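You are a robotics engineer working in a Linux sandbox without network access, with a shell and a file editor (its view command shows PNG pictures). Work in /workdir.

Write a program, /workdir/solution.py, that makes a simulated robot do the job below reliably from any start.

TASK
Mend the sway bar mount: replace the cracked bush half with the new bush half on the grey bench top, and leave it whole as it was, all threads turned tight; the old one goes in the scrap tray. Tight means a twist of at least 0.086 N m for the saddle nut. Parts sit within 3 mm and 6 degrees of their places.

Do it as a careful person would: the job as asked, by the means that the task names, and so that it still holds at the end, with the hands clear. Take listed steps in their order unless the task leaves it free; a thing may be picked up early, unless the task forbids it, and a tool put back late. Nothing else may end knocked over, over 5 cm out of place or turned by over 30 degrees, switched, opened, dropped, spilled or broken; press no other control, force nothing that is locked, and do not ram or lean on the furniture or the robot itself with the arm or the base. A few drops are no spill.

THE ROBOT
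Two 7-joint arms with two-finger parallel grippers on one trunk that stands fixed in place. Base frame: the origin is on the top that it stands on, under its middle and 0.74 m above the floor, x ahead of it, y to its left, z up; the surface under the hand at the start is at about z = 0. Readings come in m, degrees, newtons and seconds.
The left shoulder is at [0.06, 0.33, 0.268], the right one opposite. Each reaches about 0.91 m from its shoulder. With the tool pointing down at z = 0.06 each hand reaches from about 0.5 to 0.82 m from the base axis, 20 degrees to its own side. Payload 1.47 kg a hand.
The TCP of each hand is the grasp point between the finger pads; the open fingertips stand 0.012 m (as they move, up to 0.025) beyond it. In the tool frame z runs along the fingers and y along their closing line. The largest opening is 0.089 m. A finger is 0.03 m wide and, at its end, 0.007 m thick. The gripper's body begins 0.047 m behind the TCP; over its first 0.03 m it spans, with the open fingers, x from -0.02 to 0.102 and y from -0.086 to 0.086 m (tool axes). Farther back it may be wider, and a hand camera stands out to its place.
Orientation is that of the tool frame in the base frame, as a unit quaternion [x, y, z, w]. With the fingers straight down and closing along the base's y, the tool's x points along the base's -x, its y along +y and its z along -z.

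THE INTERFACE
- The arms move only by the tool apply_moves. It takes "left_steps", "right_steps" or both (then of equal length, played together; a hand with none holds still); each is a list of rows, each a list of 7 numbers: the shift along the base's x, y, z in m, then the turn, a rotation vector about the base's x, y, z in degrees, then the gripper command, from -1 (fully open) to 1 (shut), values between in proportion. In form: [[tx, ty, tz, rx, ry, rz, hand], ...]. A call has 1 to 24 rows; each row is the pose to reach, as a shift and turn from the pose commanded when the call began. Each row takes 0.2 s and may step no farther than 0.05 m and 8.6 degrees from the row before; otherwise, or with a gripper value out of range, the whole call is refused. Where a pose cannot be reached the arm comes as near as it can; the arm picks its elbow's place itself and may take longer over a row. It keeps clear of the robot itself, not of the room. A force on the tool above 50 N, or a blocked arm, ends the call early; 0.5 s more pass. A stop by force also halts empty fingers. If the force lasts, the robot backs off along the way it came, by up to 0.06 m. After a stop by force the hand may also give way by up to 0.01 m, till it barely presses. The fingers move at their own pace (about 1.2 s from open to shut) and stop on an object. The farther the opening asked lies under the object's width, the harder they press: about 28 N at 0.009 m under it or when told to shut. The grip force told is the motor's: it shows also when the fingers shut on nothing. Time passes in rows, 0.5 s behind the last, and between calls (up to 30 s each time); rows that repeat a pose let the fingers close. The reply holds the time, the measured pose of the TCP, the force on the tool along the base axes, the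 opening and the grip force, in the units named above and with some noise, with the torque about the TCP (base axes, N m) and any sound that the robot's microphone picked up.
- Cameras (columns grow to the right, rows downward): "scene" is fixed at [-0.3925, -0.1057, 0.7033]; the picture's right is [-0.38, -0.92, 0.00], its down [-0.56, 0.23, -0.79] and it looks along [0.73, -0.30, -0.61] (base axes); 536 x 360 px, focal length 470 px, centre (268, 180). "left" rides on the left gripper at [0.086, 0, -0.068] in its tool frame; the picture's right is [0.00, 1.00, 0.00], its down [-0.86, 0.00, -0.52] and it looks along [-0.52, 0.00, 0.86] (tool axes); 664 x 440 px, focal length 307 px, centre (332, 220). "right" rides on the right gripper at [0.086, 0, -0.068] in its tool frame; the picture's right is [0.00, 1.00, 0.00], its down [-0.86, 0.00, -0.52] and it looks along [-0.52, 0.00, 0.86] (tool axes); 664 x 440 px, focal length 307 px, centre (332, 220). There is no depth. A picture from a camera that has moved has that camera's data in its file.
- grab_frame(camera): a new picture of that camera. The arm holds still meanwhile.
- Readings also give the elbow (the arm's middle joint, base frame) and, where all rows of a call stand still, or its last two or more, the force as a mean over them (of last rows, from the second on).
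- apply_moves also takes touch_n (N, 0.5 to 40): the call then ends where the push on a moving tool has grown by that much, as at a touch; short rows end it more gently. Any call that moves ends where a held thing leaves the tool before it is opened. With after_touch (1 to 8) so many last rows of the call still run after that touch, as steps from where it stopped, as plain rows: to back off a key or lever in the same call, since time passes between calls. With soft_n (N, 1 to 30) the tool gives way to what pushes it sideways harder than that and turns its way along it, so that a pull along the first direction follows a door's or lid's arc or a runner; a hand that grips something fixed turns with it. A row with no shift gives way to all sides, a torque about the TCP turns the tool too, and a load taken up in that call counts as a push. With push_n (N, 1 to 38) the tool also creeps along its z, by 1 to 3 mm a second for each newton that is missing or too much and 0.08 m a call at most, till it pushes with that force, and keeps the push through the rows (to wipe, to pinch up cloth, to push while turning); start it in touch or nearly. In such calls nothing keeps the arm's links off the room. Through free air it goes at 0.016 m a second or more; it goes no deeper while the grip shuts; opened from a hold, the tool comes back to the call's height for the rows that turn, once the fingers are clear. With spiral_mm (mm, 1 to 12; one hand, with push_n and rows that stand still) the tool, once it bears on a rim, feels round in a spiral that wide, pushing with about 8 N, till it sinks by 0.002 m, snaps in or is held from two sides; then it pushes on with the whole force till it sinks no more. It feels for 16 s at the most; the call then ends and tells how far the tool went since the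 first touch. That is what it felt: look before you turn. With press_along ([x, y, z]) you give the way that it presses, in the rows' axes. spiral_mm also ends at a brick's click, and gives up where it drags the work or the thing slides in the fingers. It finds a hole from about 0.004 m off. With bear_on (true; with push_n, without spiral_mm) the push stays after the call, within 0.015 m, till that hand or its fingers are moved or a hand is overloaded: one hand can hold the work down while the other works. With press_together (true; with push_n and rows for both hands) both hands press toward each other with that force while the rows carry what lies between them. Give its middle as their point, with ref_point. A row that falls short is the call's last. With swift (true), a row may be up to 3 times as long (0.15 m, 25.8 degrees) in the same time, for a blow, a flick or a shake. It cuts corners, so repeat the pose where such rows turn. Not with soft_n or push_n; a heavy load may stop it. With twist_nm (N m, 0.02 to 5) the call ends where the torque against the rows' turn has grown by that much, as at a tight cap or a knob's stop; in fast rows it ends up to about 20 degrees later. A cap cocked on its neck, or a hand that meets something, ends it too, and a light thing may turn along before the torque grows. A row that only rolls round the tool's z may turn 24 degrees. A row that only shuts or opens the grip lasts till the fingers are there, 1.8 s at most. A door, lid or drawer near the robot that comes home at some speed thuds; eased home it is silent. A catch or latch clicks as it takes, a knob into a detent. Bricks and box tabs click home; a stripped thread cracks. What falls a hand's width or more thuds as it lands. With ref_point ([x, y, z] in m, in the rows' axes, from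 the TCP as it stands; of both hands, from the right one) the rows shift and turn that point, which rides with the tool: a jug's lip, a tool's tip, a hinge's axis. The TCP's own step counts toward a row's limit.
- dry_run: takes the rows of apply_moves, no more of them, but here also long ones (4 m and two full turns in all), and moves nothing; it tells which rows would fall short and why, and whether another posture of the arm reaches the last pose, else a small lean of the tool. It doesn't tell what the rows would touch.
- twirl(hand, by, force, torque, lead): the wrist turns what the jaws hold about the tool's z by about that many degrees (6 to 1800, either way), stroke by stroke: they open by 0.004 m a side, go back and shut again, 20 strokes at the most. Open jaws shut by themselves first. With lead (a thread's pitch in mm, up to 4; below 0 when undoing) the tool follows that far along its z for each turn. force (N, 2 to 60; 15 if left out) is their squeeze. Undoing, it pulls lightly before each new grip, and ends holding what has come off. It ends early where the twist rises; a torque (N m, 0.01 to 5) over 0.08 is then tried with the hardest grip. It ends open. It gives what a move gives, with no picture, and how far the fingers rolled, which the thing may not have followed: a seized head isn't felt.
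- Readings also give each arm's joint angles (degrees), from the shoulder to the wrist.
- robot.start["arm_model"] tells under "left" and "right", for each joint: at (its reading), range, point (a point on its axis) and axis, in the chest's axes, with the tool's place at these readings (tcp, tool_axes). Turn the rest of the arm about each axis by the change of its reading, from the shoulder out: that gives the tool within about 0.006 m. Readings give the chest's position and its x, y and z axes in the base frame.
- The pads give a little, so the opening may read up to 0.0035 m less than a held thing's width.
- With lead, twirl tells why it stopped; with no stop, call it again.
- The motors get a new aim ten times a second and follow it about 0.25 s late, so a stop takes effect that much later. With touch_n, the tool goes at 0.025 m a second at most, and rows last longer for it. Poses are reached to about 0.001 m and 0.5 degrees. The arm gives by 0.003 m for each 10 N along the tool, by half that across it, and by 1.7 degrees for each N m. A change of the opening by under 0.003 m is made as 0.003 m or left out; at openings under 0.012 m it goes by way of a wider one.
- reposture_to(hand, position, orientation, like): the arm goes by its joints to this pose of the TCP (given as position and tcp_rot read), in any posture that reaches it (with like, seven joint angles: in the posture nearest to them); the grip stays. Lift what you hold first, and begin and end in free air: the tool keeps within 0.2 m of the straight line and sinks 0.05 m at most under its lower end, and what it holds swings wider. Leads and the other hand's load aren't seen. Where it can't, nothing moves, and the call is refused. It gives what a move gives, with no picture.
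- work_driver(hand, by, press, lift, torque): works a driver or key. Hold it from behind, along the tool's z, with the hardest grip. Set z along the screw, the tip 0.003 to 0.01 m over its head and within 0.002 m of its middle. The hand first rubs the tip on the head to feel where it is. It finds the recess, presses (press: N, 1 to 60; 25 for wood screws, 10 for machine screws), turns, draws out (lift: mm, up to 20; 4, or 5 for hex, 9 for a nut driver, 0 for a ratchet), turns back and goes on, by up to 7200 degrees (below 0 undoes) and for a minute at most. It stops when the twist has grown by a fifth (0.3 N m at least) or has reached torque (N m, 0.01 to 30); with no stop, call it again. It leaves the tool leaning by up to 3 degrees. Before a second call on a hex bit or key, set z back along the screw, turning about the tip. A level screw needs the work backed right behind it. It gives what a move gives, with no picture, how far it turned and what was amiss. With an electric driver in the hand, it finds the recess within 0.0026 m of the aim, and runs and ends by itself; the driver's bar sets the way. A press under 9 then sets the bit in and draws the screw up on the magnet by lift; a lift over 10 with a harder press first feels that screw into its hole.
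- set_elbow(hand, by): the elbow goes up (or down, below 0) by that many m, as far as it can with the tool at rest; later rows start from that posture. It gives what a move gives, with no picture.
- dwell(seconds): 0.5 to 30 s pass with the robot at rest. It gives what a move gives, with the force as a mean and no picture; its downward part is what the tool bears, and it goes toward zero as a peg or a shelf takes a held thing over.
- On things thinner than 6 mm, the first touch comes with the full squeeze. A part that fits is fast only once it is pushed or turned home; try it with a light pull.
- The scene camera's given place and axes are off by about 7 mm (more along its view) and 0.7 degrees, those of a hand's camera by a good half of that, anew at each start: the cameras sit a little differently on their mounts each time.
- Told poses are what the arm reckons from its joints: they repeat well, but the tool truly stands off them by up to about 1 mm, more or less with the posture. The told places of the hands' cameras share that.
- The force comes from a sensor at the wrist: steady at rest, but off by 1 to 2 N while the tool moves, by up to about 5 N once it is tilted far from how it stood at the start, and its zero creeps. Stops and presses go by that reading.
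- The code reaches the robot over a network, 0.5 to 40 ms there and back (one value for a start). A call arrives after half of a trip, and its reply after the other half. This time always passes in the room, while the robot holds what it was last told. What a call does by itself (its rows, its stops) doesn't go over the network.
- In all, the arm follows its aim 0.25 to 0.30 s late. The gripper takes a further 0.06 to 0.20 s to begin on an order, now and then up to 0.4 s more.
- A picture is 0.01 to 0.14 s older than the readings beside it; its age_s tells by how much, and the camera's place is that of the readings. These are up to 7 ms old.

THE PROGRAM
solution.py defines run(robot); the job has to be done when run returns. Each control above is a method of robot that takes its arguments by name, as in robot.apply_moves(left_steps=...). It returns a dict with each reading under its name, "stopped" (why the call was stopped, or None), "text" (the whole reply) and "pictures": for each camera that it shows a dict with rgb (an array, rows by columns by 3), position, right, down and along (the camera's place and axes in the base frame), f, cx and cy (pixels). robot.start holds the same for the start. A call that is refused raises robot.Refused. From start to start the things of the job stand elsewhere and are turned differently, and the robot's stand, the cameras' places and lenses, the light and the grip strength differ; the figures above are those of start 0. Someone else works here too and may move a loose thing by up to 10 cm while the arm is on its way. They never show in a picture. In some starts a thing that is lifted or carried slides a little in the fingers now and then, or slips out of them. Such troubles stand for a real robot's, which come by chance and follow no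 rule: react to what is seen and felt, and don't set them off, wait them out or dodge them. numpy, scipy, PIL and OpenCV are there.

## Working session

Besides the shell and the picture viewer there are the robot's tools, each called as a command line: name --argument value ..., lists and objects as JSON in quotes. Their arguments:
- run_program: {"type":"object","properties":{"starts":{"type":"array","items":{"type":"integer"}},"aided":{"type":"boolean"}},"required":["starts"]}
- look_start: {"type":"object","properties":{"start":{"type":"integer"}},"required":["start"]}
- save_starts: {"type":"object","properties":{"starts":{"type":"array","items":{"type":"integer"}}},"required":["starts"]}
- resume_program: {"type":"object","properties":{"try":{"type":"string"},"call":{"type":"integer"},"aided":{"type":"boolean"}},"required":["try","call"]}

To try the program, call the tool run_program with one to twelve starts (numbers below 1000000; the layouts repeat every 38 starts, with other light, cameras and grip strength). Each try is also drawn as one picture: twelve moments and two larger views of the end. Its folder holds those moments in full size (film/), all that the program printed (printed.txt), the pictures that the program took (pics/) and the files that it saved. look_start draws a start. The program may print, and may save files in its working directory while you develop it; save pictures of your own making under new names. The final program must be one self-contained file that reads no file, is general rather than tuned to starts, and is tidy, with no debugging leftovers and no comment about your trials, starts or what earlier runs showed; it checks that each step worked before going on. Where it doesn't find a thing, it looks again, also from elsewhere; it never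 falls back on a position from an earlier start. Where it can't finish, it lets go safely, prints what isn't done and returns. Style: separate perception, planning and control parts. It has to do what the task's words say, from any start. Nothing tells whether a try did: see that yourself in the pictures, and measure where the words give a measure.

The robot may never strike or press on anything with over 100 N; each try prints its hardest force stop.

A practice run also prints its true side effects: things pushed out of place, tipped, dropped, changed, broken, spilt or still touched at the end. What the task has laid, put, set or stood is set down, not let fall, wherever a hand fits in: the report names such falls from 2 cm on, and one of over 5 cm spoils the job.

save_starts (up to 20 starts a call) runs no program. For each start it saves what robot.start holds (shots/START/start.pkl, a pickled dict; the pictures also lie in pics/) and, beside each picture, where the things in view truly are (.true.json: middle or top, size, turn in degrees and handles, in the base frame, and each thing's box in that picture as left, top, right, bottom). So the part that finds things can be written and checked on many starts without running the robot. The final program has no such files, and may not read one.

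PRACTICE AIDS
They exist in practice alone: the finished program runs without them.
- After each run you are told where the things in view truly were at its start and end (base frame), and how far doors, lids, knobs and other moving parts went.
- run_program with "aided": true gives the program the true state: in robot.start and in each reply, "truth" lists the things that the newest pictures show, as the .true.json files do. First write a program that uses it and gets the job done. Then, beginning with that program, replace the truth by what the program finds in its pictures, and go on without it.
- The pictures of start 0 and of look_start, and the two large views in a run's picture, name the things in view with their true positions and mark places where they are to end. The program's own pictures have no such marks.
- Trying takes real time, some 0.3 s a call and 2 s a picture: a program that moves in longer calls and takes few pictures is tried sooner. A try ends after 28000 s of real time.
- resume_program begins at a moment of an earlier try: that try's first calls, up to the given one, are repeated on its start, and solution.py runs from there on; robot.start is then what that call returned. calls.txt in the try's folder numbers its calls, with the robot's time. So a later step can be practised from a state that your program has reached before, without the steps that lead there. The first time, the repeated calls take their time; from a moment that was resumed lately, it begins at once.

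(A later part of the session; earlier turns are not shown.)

```bash
cd /workdir && cut -c1-330 runs/020_start27/log.txt | head -24; echo; sed -n '/STEP take the bar/,$p' runs/020_start15/log.txt | grep -v '^pic' | cut -c1-260 | head -70; grep -B3 -A3 '!!' runs/020_start15/log.txt | cut -c1-300; tail -1 runs/020_start0/log.txt; grep pic runs/020_start0/log.txt | tail -1;  grep pic runs/020_start15/log.txt | tail -1
```

```text
STEP find the things 0.0 0
pic t=6.8 real=5
pic t=9.2 real=8
pic t=12.0 real=10
mount [ 0.1698  0.1689 -0.0002] y92.7 t0.0 e0.55 c0.78 n2178 s0.62
leaflet [ 0.4618  0.2512 -0.0055] y-79.7 t0.3 e0.75 c0.62 n200 s0.70
tray [ 0.2364 -0.1662 -0.    ] y107.0 t0.0 e0.64 c0.85 n295 s0.71
new half [ 0.1078 -0.0041  0.0287] y72.9 t0.0 e0.71 c0.94 n181 s0.79
STEP measure the mount 12.0 1
posture plain [-15.8, -49.0, -2.7, 139.7, -2.9, 64.5, 2.7]
!! short None ['row 6 (row 6: the arm would meet the other arm; short by 0.003 m and 0.0 degrees)']
MISHAP a move ended as short
posture plain [28.7, -3.2, 48.3, 125.4, 3.9, 41.7, -2.9]
pic t=34.0 real=36
no: [0.1698, 0.169, 0.14] -65 right hand would fall short: row 1, 2 (row 1: the arm would meet the other arm; short by 0.036 m and 29.0 degrees; no clear posture reaches the last pose from here; it does with the tool turned by [15.0, 3.0, 0.0] degrees about the base axes)
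no: [0.1698, 0.169, 0.14] 0 right hand would fall short: row 1 (row 1: the arm would meet the other arm; short by 0.026 m and 5.0 degrees; no clear posture reaches the last pose from here; it does with the tool turned by [3.0, 15.0, 0.0] degrees about the base axes)
no: [0.1698, 0.169, 0.14] 65 right hand would fall short: row 2 (row 2: the arm would meet the other arm; short by 0.024 m and 20.0 degrees; no clear posture reaches the last pose from here; it does with the tool turned by [-2.0, 15.0, 0.0] degrees about the base axes)
no: [0.1698, 0.169, 0.18] 30 right hand would fall short: row 1 (row 1: the arm would meet the other arm; short by 0.04 m and 40.0 degrees; no clear posture reaches the last pose from here; it does with the tool turned by [-9.0, 28.0, -6.0] degrees about the base axes)
view [ 0.165   0.17   -0.0098] y-90.0 t0.5 e0.82 c0.97 n946 s0.87
view [ 0.1668  0.169  -0.0005] y-90.0 t0.1 e0.82 c0.97 n946 s0.87
MISHAP the mount does not show well enough
posture plain [28.6, -2.2, 48.5, 124.9, 2.7, 41.5, -2.1]
pic t=39.5 real=41
no: [0.1667, 0.169, 0.14] -65 right hand would fall short: row 1, 2 (row 1: the arm would meet the other arm; short by 0.036 m and 29.0 degrees; no clear posture reaches the last pose from here; it does with the tool turned by [15.0, 3.0, 0.0] degrees about the base axes)

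STEP take the bar off 320.8 6
no: [-0.0578, -0.1346, 0.062] -1 right hand would fall short: row 20, 21 (row 20: joint 1, 5 at its end (1 is at the shoulder); short by 0.007 m and 0.0 degrees; another posture of the arm reaches the last pose)
no: [-0.0578, -0.1346, 0.062] -1 right hand would fall short: row 23, 24 (row 23: joint 1, 5 at its end (1 is at the shoulder); short by 0.007 m and 0.0 degrees; another posture of the arm reaches the last pose)
no: [0.0922, -0.1047, 0.062] -42 right hand would fall short: row 16 (row 16: joint 1 at its end (1 is at the shoulder); short by 0.005 m and 0.0 degrees; another posture of the arm reaches the last pose)
no: [0.0922, -0.1047, 0.062] -42 right hand would fall short: row 16 (row 16: joint 1 at its end (1 is at the shoulder); short by 0.005 m and 0.0 degrees; another posture of the arm reaches the last pose)
bar [ 0.212  -0.2543  0.05  ] y-45.4 t3.0 e0.86 c1.00 n175 s0.91
grip bar 0.0608 [0.6, 0.6, -0.3] -11.2438 [-0.0286, -0.4274, 0.1962]
no: [-0.0578, -0.134, 0.0622] -1 right hand would fall short: row 14, 15 (row 14: joint 1, 5 at its end (1 is at the shoulder); short by 0.008 m and 0.0 degrees; another posture of the arm reaches the last pose)
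no: [-0.0578, -0.134, 0.0622] -1 right hand would fall short: row 15, 16 (row 15: joint 1, 5 at its end (1 is at the shoulder); short by 0.008 m and 0.0 degrees; another posture of the arm reaches the last pose)
no: [0.0923, -0.1044, 0.0622] -42 right hand would fall short: row 8 (row 8: joint 1 at its end (1 is at the shoulder); short by 0.005 m and 0.0 degrees; another posture of the arm reaches the last pose)
no: [0.0923, -0.1044, 0.0622] -42 right hand would fall short: row 10 (row 10: joint 1 at its end (1 is at the shoulder); short by 0.005 m and 0.0 degrees; another posture of the arm reaches the last pose)
held bar [-0.0135 -0.165   0.0323] y59.9 t0.2 e0.83 c0.99 n178 s0.88 [-0.1, -0.5, -0.0, -2.4, -2.1, -0.3]
down touch [-0.6, -0.6, 2.1] [0.1, 0.2, -3.5]
bar [-0.0131 -0.1653  0.0229] y59.6 t1.7 e0.71 c0.98 n192 s0.80
STEP lay the cracked half in the tray 345.2 7
cracked half [ 0.2121 -0.2545  0.0506] y-45.4 t0.1 e0.79 c0.99 n144 s0.86
grip cracked half 0.044 [0.25, 0.16, -0.01] -11.8494 [0.0082, -0.1971, -0.2919]
held cracked half [ 0.3755 -0.4291  0.0683] y-80.1 t0.2 e0.75 c0.99 n142 s0.83 [-0.4, -0.0, -0.1, 1.8, -2.5, 0.3]
tray [ 3.757e-01 -4.340e-01 -2.000e-04] y118.4 t0.0 e0.70 c0.91 n109 s0.77
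down touch [0.3, 0.2, 1.7] [-0.3, 0.1, -0.1]
cracked half [ 0.3751 -0.4281  0.0328] y-80.5 t0.0 e0.75 c0.88 n175 s0.79
STEP fit the new half 372.5 8
new half [ 0.1917 -0.3956  0.0289] y57.2 t0.0 e0.86 c0.97 n185 s0.90
new half [ 0.1917 -0.3953  0.0292] y57.2 t0.0 e0.88 c0.97 n185 s0.91
grip new half 0.04 [0.2, 0.5, 2.5] 53.4772 [0.5, 0.1, 1.7]
held new half [ 0.2131 -0.2539  0.1077] y134.3 t0.8 e0.85 c0.97 n124 s0.89 [1.2, -0.1, -1.6, -4.6, 9.8, 8.1]
stand [ 0.2119 -0.255   0.002 ] y-45.4 t0.1 e0.65 c0.96 n381 s0.75
offset [-0.2, -0.2, 0.0, -0.6, 0.6, -0.5]
down done [0.0998, -0.5005, -0.5008] [0.2, 0.3, -0.8]
down touch [-0.0, -0.2, 1.2] [0.2, 0.0, 0.7]
new half [ 0.2071 -0.2592  0.0508] y134.8 t0.1 e0.78 c1.00 n162 s0.86
MISHAP the new half does not sit right
posture plain [-30.2, -29.4, 0.1, 119.4, 0.0, 90.1, -0.2]
posture tucked [75.6, -29.5, -72.2, 94.5, 151.9, -94.7, -86.9]
posture plain [-29.5, -29.5, -0.3, 119.4, -0.2, 90.1, 0.4]
posture tucked [75.4, -29.8, -71.9, 94.6, 151.9, -94.7, -86.5]
posture plain [-30.0, -29.3, 0.0, 119.3, 0.0, 90.2, 0.1]
grip clamp 0.0691 [0.36, 0.43, -0.08] 78.1833 [-0.6, -0.5, 0.1]
pic t=272.3 real=298
held clamp [ 0.5112 -0.3295  0.0221] y-120.1 t0.4 e0.84 c0.96 n280 s0.88 [0.2, -0.1, -0.2, 2.0, 10.9, 4.1]
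!! blocked stopped in row 13 (right hand): the arm was blocked (forearm on something outside); the commanded pose is now the measured one []
MISHAP a move ended as blocked
pic t=280.1 real=308
held clamp [ 0.5249 -0.314   0.0583] y-139.5 t0.4 e0.83 c0.96 n279 s0.87 [-0.1, -0.0, 0.0, -2.0, 1.1, -1.9]
MISHAP the bar does not sit right
pic t=574.9 real=674
pic t=406.3 real=457
```

```bash
cd /workdir && ls && wc -l src/*.py
```

```text
T.py
build.sh
crop.py
dev.py
devmodels.py
devnote.py
devvis.py
dims.py
dims_fit.py
err3.npy
exp1.py
exp_lib.py
exp_survey.py
fitdims.py
geo.py
kin.py
kt.py
lay.py
lib0.py
mont.py
pics
probe_head.py
resume.py
runs
shots
solution.py
src
start0
summ.py
t1.py
t2.py
t3.py
t4.py
t5.py
t6.py
t7.py
truthio.py
   78 src/a_base.py
  190 src/b_solids.py
  157 src/c_parts.py
  143 src/d_vision.py
  219 src/e_fit.py
  111 src/ee_scene.py
  139 src/f_plan.py
  194 src/ff_moves.py
  122 src/g_arm.py
  197 src/h_hand.py
  248 src/i_job.py
 1798 total
```

```bash
cd /workdir && cat src/a_base.py src/b_solids.py src/c_parts.py
```

```text
import itertools
import math
from functools import partial
from typing import NamedTuple

import cv2
import numpy as np
from scipy import ndimage
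from scipy.optimize import least_squares
from scipy.spatial import ConvexHull
from scipy.spatial.transform import Rotation as Rot

UP = np.array([0.0, 0.0, 1.0])
FULL_OPENING = 0.0889


class Mishap(Exception):
    """A step went wrong in a way that a new try may mend."""


class Trouble(Exception):
    """The job cannot go on."""


def wrap(angle, period=360.0):
    return (angle + period / 2) % period - period / 2


def heading(yaw):
    return np.array([math.cos(math.radians(yaw)), math.sin(math.radians(yaw)), 0.0])


def bearing(vector):
    return math.degrees(math.atan2(vector[1], vector[0]))


def at_height(point, z):
    return np.array([point[0], point[1], z])


def turned(axis, angle):
    return Rot.from_euler(axis, angle, degrees=True).as_matrix()


def pose_of(position, frame=None):
    pose = np.eye(4)
    pose[:3, 3] = position
    if frame is not None:
        pose[:3, :3] = frame
    return pose


def placed(pose, points):
    return np.asarray(points) @ pose[:3, :3].T + pose[:3, 3]


def turn_between(first, second):
    """The rotation vector, in degrees, that takes one pose's or frame's axes to another's."""
    return Rot.from_matrix(second[:3, :3] @ first[:3, :3].T).as_rotvec(degrees=True)


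def nudged(pose, step):
    """A pose shifted by step[:3] and turned about its own origin by step[3:] (radians)."""
    return pose_of(pose[:3, 3] + step[:3], Rot.from_rotvec(step[3:]).as_matrix() @ pose[:3, :3])


def pointing_down(yaw):
    """The tool frame with the fingers down and the camera toward this yaw."""
    x = heading(yaw)
    return np.column_stack([x, np.cross(-UP, x), -UP])


def tip_reach(opening):
    """How far the fingertips stand beyond the TCP."""
    return float(np.interp(opening, [0.0, 0.017, 0.032, 0.044, 0.052, 0.07, FULL_OPENING],
                           [0.0250, 0.0255, 0.0249, 0.0238, 0.0227, 0.0186, 0.0125]))


# ---------------------------------------------------------------------------- solids

COLOURS = [None, 'red', 'brown', 'brass', 'yellow', 'dark']


def cross2(a, b):
    return a[..., 0] * b[..., 1] - a[..., 1] * b[..., 0]


def spread(length, spacing):
    """Shares of a length, about one spacing apart."""
    count = max(1, round(length / spacing))
    return (np.arange(count) + 0.5) / count


def arc(radius, first, last, count, centre=(0.0, 0.0)):
    angles = np.radians(np.linspace(first, last, count))
    return list(np.column_stack([np.cos(angles), np.sin(angles)]) * radius + centre)


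def circle(radius, centre=(0.0, 0.0), count=20):
    return arc(radius, 0, 360, count + 1, centre)[:-1]


def hexagon(across_flats, first=0.0, centre=(0.0, 0.0)):
    return arc(across_flats / math.sqrt(3), first, first + 300, 6, centre)


def mirrored(half):
    """A whole outline from its half with positive first coordinates."""
    return list(half) + [(-a, b) for a, b in reversed(half) if abs(a) > 1e-9]


def rectangle(half_x, half_y):
    return mirrored([(half_x, -half_y), (half_x, half_y)])


class Prism:
    """An outline drawn out along one axis. Holes are outlines that show on its two ends."""

    def __init__(self, outline, axis, span, colour=None, holes=()):
        outline = np.array(outline, float)
        anticlockwise = cross2(outline, np.roll(outline, -1, 0)).sum() > 0
        self.outline = outline if anticlockwise else outline[::-1]
        self.sides = np.roll(self.outline, -1, 0) - self.outline
        self.axis, self.order = axis, {'x': [1, 2, 0], 'y': [0, 2, 1], 'z': [0, 1, 2]}[axis]
        self.span = sorted(span)
        self.colour = colour
        self.holes = [np.array(hole) for hole in holes]
        self.box = np.column_stack([[outline.min(0), outline.max(0)], self.span])

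    def scaled(self, factors):
        factors = factors[self.order]
        return Prism(self.outline * factors[:2], self.axis, np.multiply(self.span, factors[2]), self.colour)

    def lift(self, flat, along):
        flat, along = np.atleast_2d(flat), np.atleast_1d(along)
        points = np.empty((max(len(flat), len(along)), 3))
        points[:, self.order[:2]] = flat
        points[:, self.order[2]] = along
        return points

    def corners(self):
        return np.vstack([self.lift(self.outline, end) for end in self.span])

    def meets(self, starts, ends):
        """Which of these straight pieces lie partly inside."""
        start = starts[:, self.order]
        run = (ends - starts)[:, self.order] + [1.3e-9, 1.7e-9, 1.1e-9]
        shares = (self.box[:, None] - start) / run
        first = np.maximum(shares.min(0).max(1), 0)
        last = np.minimum(shares.max(0).min(1), 1)
        hit = last > first
        if hit.any():
            run = run[hit, None, :2]
            offset = self.outline - start[hit, None, :2]
            slant = cross2(run, self.sides) + 1e-30
            on_side, on_run = cross2(offset, run) / slant, cross2(offset, self.sides) / slant
            ahead = (on_side >= 0) & (on_side < 1) & (on_run > first[hit, None] - 1e-7)
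            hit[hit] = (ahead & (on_run < last[hit, None])).any(1) | (ahead.sum(1) % 2 == 1)
        return hit

    def side_normals(self):
        return self.sides[:, ::-1] * [1, -1] / np.linalg.norm(self.sides, axis=1)[:, None]

    def edges(self, spacing):
        """Points on the edges, with the edge's direction and the normals of its two faces."""
        normals = self.side_normals()
        low, high = self.span
        runs = []
        for k, corner in enumerate(self.outline):
            along = low + (high - low) * spread(high - low, spacing)
            runs.append((self.lift(corner, along), self.lift((0, 0), 1),
                         self.lift(normals[k - 1], 0), self.lift(normals[k], 0)))
        for ring in [self.outline] + self.holes:
            for k, (corner, side) in enumerate(zip(ring, np.roll(ring, -1, 0) - ring)):
                length = np.linalg.norm(side)
                flat = corner + np.outer(spread(length, spacing), side)
                for end, outward in ((low, -1), (high, 1)):
                    cap = self.lift((0, 0), outward)
                    wall = self.lift(normals[k], 0) if ring is self.outline else cap
                    runs.append((self.lift(flat, end), self.lift(side / length, 0), cap, wall))
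        return np.concatenate([np.stack(np.broadcast_arrays(*run), 1) for run in runs])

    def faces(self, spacing):
        """Points on the faces, with their normals."""
        low, high = self.span
        along = low + (high - low) * spread(high - low, spacing)
        runs = []
        for corner, side, normal in zip(self.outline, self.sides, self.side_normals()):
            for share in spread(np.linalg.norm(side), spacing):
                runs.append((self.lift(corner + share * side, along), self.lift(normal, 0)))
        size = self.box[1] - self.box[0]
        grid = np.array([(a, b) for a in spread(size[0], spacing) for b in spread(size[1], spacing)])
        grid = self.box[0, :2] + grid * size[:2]
        middle = self.lift(grid, (low + high) / 2)
        grid = grid[self.meets(middle, middle)]
        for hole in self.holes:
            centre = hole.mean(0)
            grid = grid[np.linalg.norm(grid - centre, axis=1) > np.linalg.norm(hole[0] - centre)]
        if len(grid):
            runs += [(self.lift(grid, end), self.lift((0, 0), way)) for end, way in ((low, -1), (high, 1))]
        return np.concatenate([np.stack(np.broadcast_arrays(*run), 1) for run in runs])


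class Hull:
    """The convex cover of some points."""

    def __init__(self, points):
        hull = ConvexHull(points)
        self.corners = points[hull.vertices]
        self.planes = np.unique(hull.equations.round(5), axis=0)
        self.radius = np.linalg.norm(self.corners, axis=1).max()
        self.middle = (points.min(0) + points.max(0)) / 2
        self.pieces = [self]


class Shape(Hull):
    """A rigid thing made of prisms, with sample points on its edges and faces."""

    def __init__(self, prisms, spacing):
        super().__init__(np.vstack([prism.corners() for prism in prisms]))
        self.prisms = prisms
        self.pieces = [Hull(prism.corners()) for prism in prisms]
        edges = np.concatenate([prism.edges(spacing) for prism in prisms])
        point, first, second = edges[:, 0], edges[:, 2], edges[:, 3]
        covered = [self.holds(point + 4e-4 * out - 1e-4 * back) for out, back in
                   ((first, second), (second, first), (first + second, 0 * first))]
        self.edges = edges[~(covered[0] | covered[1] | covered[2])]
        likeness = (self.edges[:, 2] * self.edges[:, 3]).sum(1)
        self.sharp = (likeness < 0.9) | (likeness > 0.9999)
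        faces = [prism.faces(1.6 * spacing) for prism in prisms]
        colours = np.repeat([COLOURS.index(prism.colour) for prism in prisms], [len(f) for f in faces])
        faces = np.concatenate(faces)
        outside = ~self.holds(faces[:, 0] + 4e-4 * faces[:, 1])
        self.faces, self.colours = faces[outside], colours[outside]

    def meets(self, starts, ends):
        return np.any([prism.meets(starts, ends) for prism in self.prisms], axis=0)

    def holds(self, points):
        return self.meets(points, points)

    def squashed(self, axis, factor):
        return Shape([prism.scaled(1 + (factor - 1) * np.abs(axis)) for prism in self.prisms], 0.003)

    def resting(self, position, frame):
        """Its pose when it lies, so turned, with its middle over this point of a level surface."""
        return pose_of(position - at_height(frame @ self.middle, (self.corners @ frame[2]).min()), frame)


class Assembly(Shape):
    """Several shapes, each with its pose, taken as one."""

    def __init__(self, members):
        Hull.__init__(self, np.vstack([placed(pose, shape.corners) for shape, pose in members]))
        self.members = [(shape, np.linalg.inv(pose)) for shape, pose in members]
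        self.edges = np.concatenate([self.carried(shape.edges, pose) for shape, pose in members])
        self.faces = np.concatenate([self.carried(shape.faces, pose) for shape, pose in members])
        self.sharp = np.concatenate([shape.sharp for shape, _ in members])
        self.colours = np.concatenate([shape.colours for shape, _ in members])

    @staticmethod
    def carried(samples, pose):
        samples = samples @ pose[:3, :3].T
        samples[:, 0] += pose[:3, 3]
        return samples

    def meets(self, starts, ends):
        return np.any([shape.meets(placed(back, starts), placed(back, ends)) for shape, back in self.members], axis=0)
# ---------------------------------------------------------------------------- the things of the job

STUD_X = 0.066
STUD_TOP = 0.063
SPLIT_Z = 0.0487
PITCH = 0.0015
NUT_FLATS = 0.017
TRAY_FLOOR = 0.004
POST_RADIUS = 0.065


def bush_half(colour):
    """The origin is on the bore's axis, which is y; the bore opens upward."""
    def profile(width, top):
        return mirrored([(width - 0.0068, -0.0287), (width, -0.0219), (width, top), (0.0196, top)]
                        + arc(0.0196, -15, -90, 6))
    flanges = [Prism(profile(0.0324, 0), 'y', (side * 0.0169, side * 0.0219), colour) for side in (-1, 1)]
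    return Shape([Prism(profile(0.0291, -0.0002), 'y', (-0.0169, 0.0169), colour)] + flanges, 0.003)


def bar_stub():
    collars = [Prism(hexagon(0.0457), 'y', (side * 0.0239, side * 0.0305)) for side in (-1, 1)]
    return Shape([Prism(circle(0.0188, count=24), 'y', (-0.0619, 0.0619), 'dark', [circle(0.0151)])] + collars, 0.003)


def saddle_clamp():
    hump = mirrored([(0.0246, 0.0339), (0.0346, 0.0239), (0.0346, 0), (0.0297, 0), (0.0297, 0.022), (0.0227, 0.0291)])
    ears = [Prism(np.add(rectangle(0.0236, 0.016), (side * 0.0582, 0)), 'z', (0, 0.0046), 'brass',
                  [circle(0.0061, (side * STUD_X, 0), 16)]) for side in (-1, 1)]
    return Shape([Prism(hump, 'y', (-0.016, 0.016), 'brass')] + ears, 0.003)


def saddle_nut():
    """The origin is under the flange; two flats face along x."""
    bore = [circle(0.0052, count=16)]
    return Shape([Prism(circle(0.0105), 'z', (0, 0.002), None, bore),
                  Prism(hexagon(NUT_FLATS, 30), 'z', (0.002, 0.0125), None, bore)], 0.0015)


def mount_stand():
    """The bolted plate with its seat and studs; x runs through the studs and y along the bar."""
    block = mirrored([(0.084, 0.005), (0.084, 0.0486), (0.03, 0.0486), (0.03, 0.027), (0.023, 0.02)])
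    prisms = [Prism(rectangle(0.1113, 0.0338), 'z', (0, 0.005), 'dark'), Prism(block, 'y', (-0.0158, 0.0158), 'dark')]
    for side in (-1, 1):
        prisms.append(Prism(circle(0.0045, (side * STUD_X, 0), 16), 'z', (0.0486, STUD_TOP), 'brass'))
        for bolt in ((side * 0.1001, -0.0203), (side * 0.1001, 0.0203)):
            prisms.append(Prism(circle(0.0073, bolt, 16), 'z', (0.005, 0.006)))
            prisms.append(Prism(hexagon(0.01, 30, bolt), 'z', (0.006, 0.0124)))
    return Shape(prisms, 0.004)


def scrap_tray():
    """It is seen by its outer outline alone, but is hollow to the hand."""
    def rounded(half_x, half_y, radius=0.012):
        return mirrored(arc(radius, -90, 0, 4, (half_x - radius, radius - half_y))
                        + arc(radius, 0, 90, 4, (half_x - radius, half_y - radius)))
    tray = Shape([Prism(rounded(0.075, 0.06), 'z', (0.0285, 0.03), 'yellow'),
                  Prism(rounded(0.07, 0.055), 'z', (0, 0.0285), 'yellow')], 0.005)
    tray.prisms = [Prism(rectangle(0.065, 0.05), 'z', (0, TRAY_FLOOR - 0.001))]
    for side in (-1, 1):
        tray.prisms.append(Prism(np.add(rectangle(0.002, 0.05), (side * 0.068, 0)), 'z', (0, 0.03)))
        tray.prisms.append(Prism(np.add(rectangle(0.065, 0.002), (0, side * 0.053)), 'z', (0, 0.03)))
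    tray.pieces = [Hull(prism.corners()) for prism in tray.prisms]
    return tray


def leaflet():
    """A wedge whose printed face looks along -y, with the print's grid and its boldest drawings."""
    def patch(x, y, half_x, half_y):
        return np.array(rectangle(half_x, half_y)) + (x, y)
    grid = [patch(x, y, 0.05, 0.066) for x, y in ((-0.15, 0.073), (-0.05, 0.205), (0.05, 0.073), (0.15, 0.205))]
    drawings = [(-0.05, 0.2, 'red'), (0.152, 0.207, 'red'), (-0.158, 0.203, 'dark'), (0.152, 0.062, 'brass')]
    face = Shape([Prism(patch(0, 0.151, 0.21, 0.151), 'z', (-0.002, 0), None, grid)], 0.012)
    marks = Shape([Prism(patch(x, y, 0.02, 0.008), 'z', (0, 0.0005), colour) for x, y, colour in drawings], 0.003)
    back = Shape([Prism([(-0.09, 0), (0.0965, 0), (0.06, 0.26)], 'x', (-0.21, 0.21))], 0.05)
    for unseen in (marks, back):
        unseen.edges, unseen.sharp = unseen.edges[:0], unseen.sharp[:0]
    lean = pose_of((0, -0.0965, 0.002), turned('x', 60))
    return Assembly([(face, lean), (marks, lean), (back, np.eye(4))])


def finger_shape(opening):
    """A little more than the two fingers fill, in the tool's frame."""
    tip, inner = tip_reach(opening) + 0.001, opening / 2 - 0.0005
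    profile = [(inner, tip), (inner + 0.009, tip), (inner + 0.014, tip - 0.031), (inner + 0.03, tip - 0.051),
               (0.076, -0.055), (0.076, -0.07), (inner, -0.07)]
    return Shape([Prism([(side * y, z) for y, z in profile], 'x', (-0.016, 0.016)) for side in (-1, 1)], 0.05)


class Grip(NamedTuple):
    """A way to hold a part, in its own frame."""
    axis: tuple       # the closing line
    width: float
    depth: float      # how far under the part's middle the fingertips go


class Kind(NamedTuple):
    shape: Shape
    colour: str
    twins: list       # turns after which it looks the same
    rests: list       # the ways in which it can lie on the bench
    grips: list       # the preferred one first
    squash: float = 1.0  # the share of its width that may be left in a grip


X, Y, Z = np.eye(3)
UPRIGHT, OVERTURNED = np.eye(3), turned('y', 180)
HALF_TURNS = [UPRIGHT, turned('z', 180)]
HALF_RESTS = [UPRIGHT, OVERTURNED, turned('x', 90), turned('y', 90)]
ALONG_BORE, ACROSS_BORE, OVER_BORE = Grip(Y, 0.0438, 0.012), Grip(X, 0.0582, 0.008), Grip(Z, 0.0287, 0.012)
BY_THE_RIMS = Grip(X, 0.0582, -0.006)
RED_HALF = bush_half('red')
NUT = Kind(saddle_nut(), None, [turned('z', 60 * k) for k in range(6)],
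           [UPRIGHT, OVERTURNED, turned('y', 101), turned('y', 95) @ turned('z', 30)],
           [Grip(heading(60 * k), NUT_FLATS, 0.0028) for k in range(3)])
KINDS = {
    'stand': Kind(mount_stand(), 'dark', HALF_TURNS, [UPRIGHT], []),
    'tray': Kind(scrap_tray(), 'yellow', HALF_TURNS, [UPRIGHT], []),
    'leaflet': Kind(leaflet(), 'red', [UPRIGHT], [UPRIGHT], []),
    'cracked half': Kind(bush_half('brown'), 'brown', HALF_TURNS, HALF_RESTS, [ALONG_BORE, BY_THE_RIMS, OVER_BORE], 0.7),
    'new half': Kind(RED_HALF, 'red', HALF_TURNS, HALF_RESTS, [BY_THE_RIMS, ALONG_BORE, OVER_BORE], 0.7),
    'upper half': Kind(RED_HALF, 'red', HALF_TURNS, HALF_RESTS, [ACROSS_BORE, ALONG_BORE, OVER_BORE], 0.7),
    'bar': Kind(bar_stub(), 'dark', [flip @ turned('y', 60 * k) for flip in HALF_TURNS for k in range(6)],
                [UPRIGHT], [Grip(Y, 0.061, -0.0185)]),
    'clamp': Kind(saddle_clamp(), 'brass', HALF_TURNS, [UPRIGHT, turned('x', 90), OVERTURNED],
                  [Grip(X, 0.0692, 0.0068), Grip(Y, 0.032, 0.0068)]),
    'first nut': NUT,
    'second nut': NUT,
}
SEATS = {
    'stand': np.eye(4),
    'cracked half': pose_of((0, 0, SPLIT_Z)),
    'new half': pose_of((0, 0, SPLIT_Z)),
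    'bar': pose_of((0, 0, 0.0481)),
    'upper half': pose_of((0, 0, SPLIT_Z), OVERTURNED),
    'clamp': pose_of((0, 0, 0.049)),
    'first nut': pose_of((-STUD_X, 0, 0.0537)),
    'second nut': pose_of((STUD_X, 0, 0.0537)),
}
NUTS = ['first nut', 'second nut']
FITTED = [name for name in SEATS if name != 'new half']
WHOLE_MOUNT = Kind(Assembly([(KINDS[name].shape, SEATS[name]) for name in FITTED]), 'brass', HALF_TURNS, [UPRIGHT], [])
POST = Shape([Prism(circle(POST_RADIUS, count=12), 'z', (0, 0.03)), Prism(circle(0.048, count=12), 'z', (0.03, 0.12))], 0.05)


def nearest_twin(kind, pose, like):
    """Of the poses in which the thing looks the same, the one turned most like another."""
    twin = max(kind.twins, key=lambda turn: np.trace(like[:3, :3].T @ pose[:3, :3] @ turn))
    return pose @ pose_of((0, 0, 0), twin)


def misfit(kind, pose, goal):
    """How far a thing is from a goal pose, in m and in degrees."""
    pose = nearest_twin(kind, pose, goal)
    shift = placed(pose, kind.shape.middle) - placed(goal, kind.shape.middle)
    turn = turn_between(goal, pose)
    return np.linalg.norm(shift), np.linalg.norm(turn[:2] if kind is NUT else turn)
```

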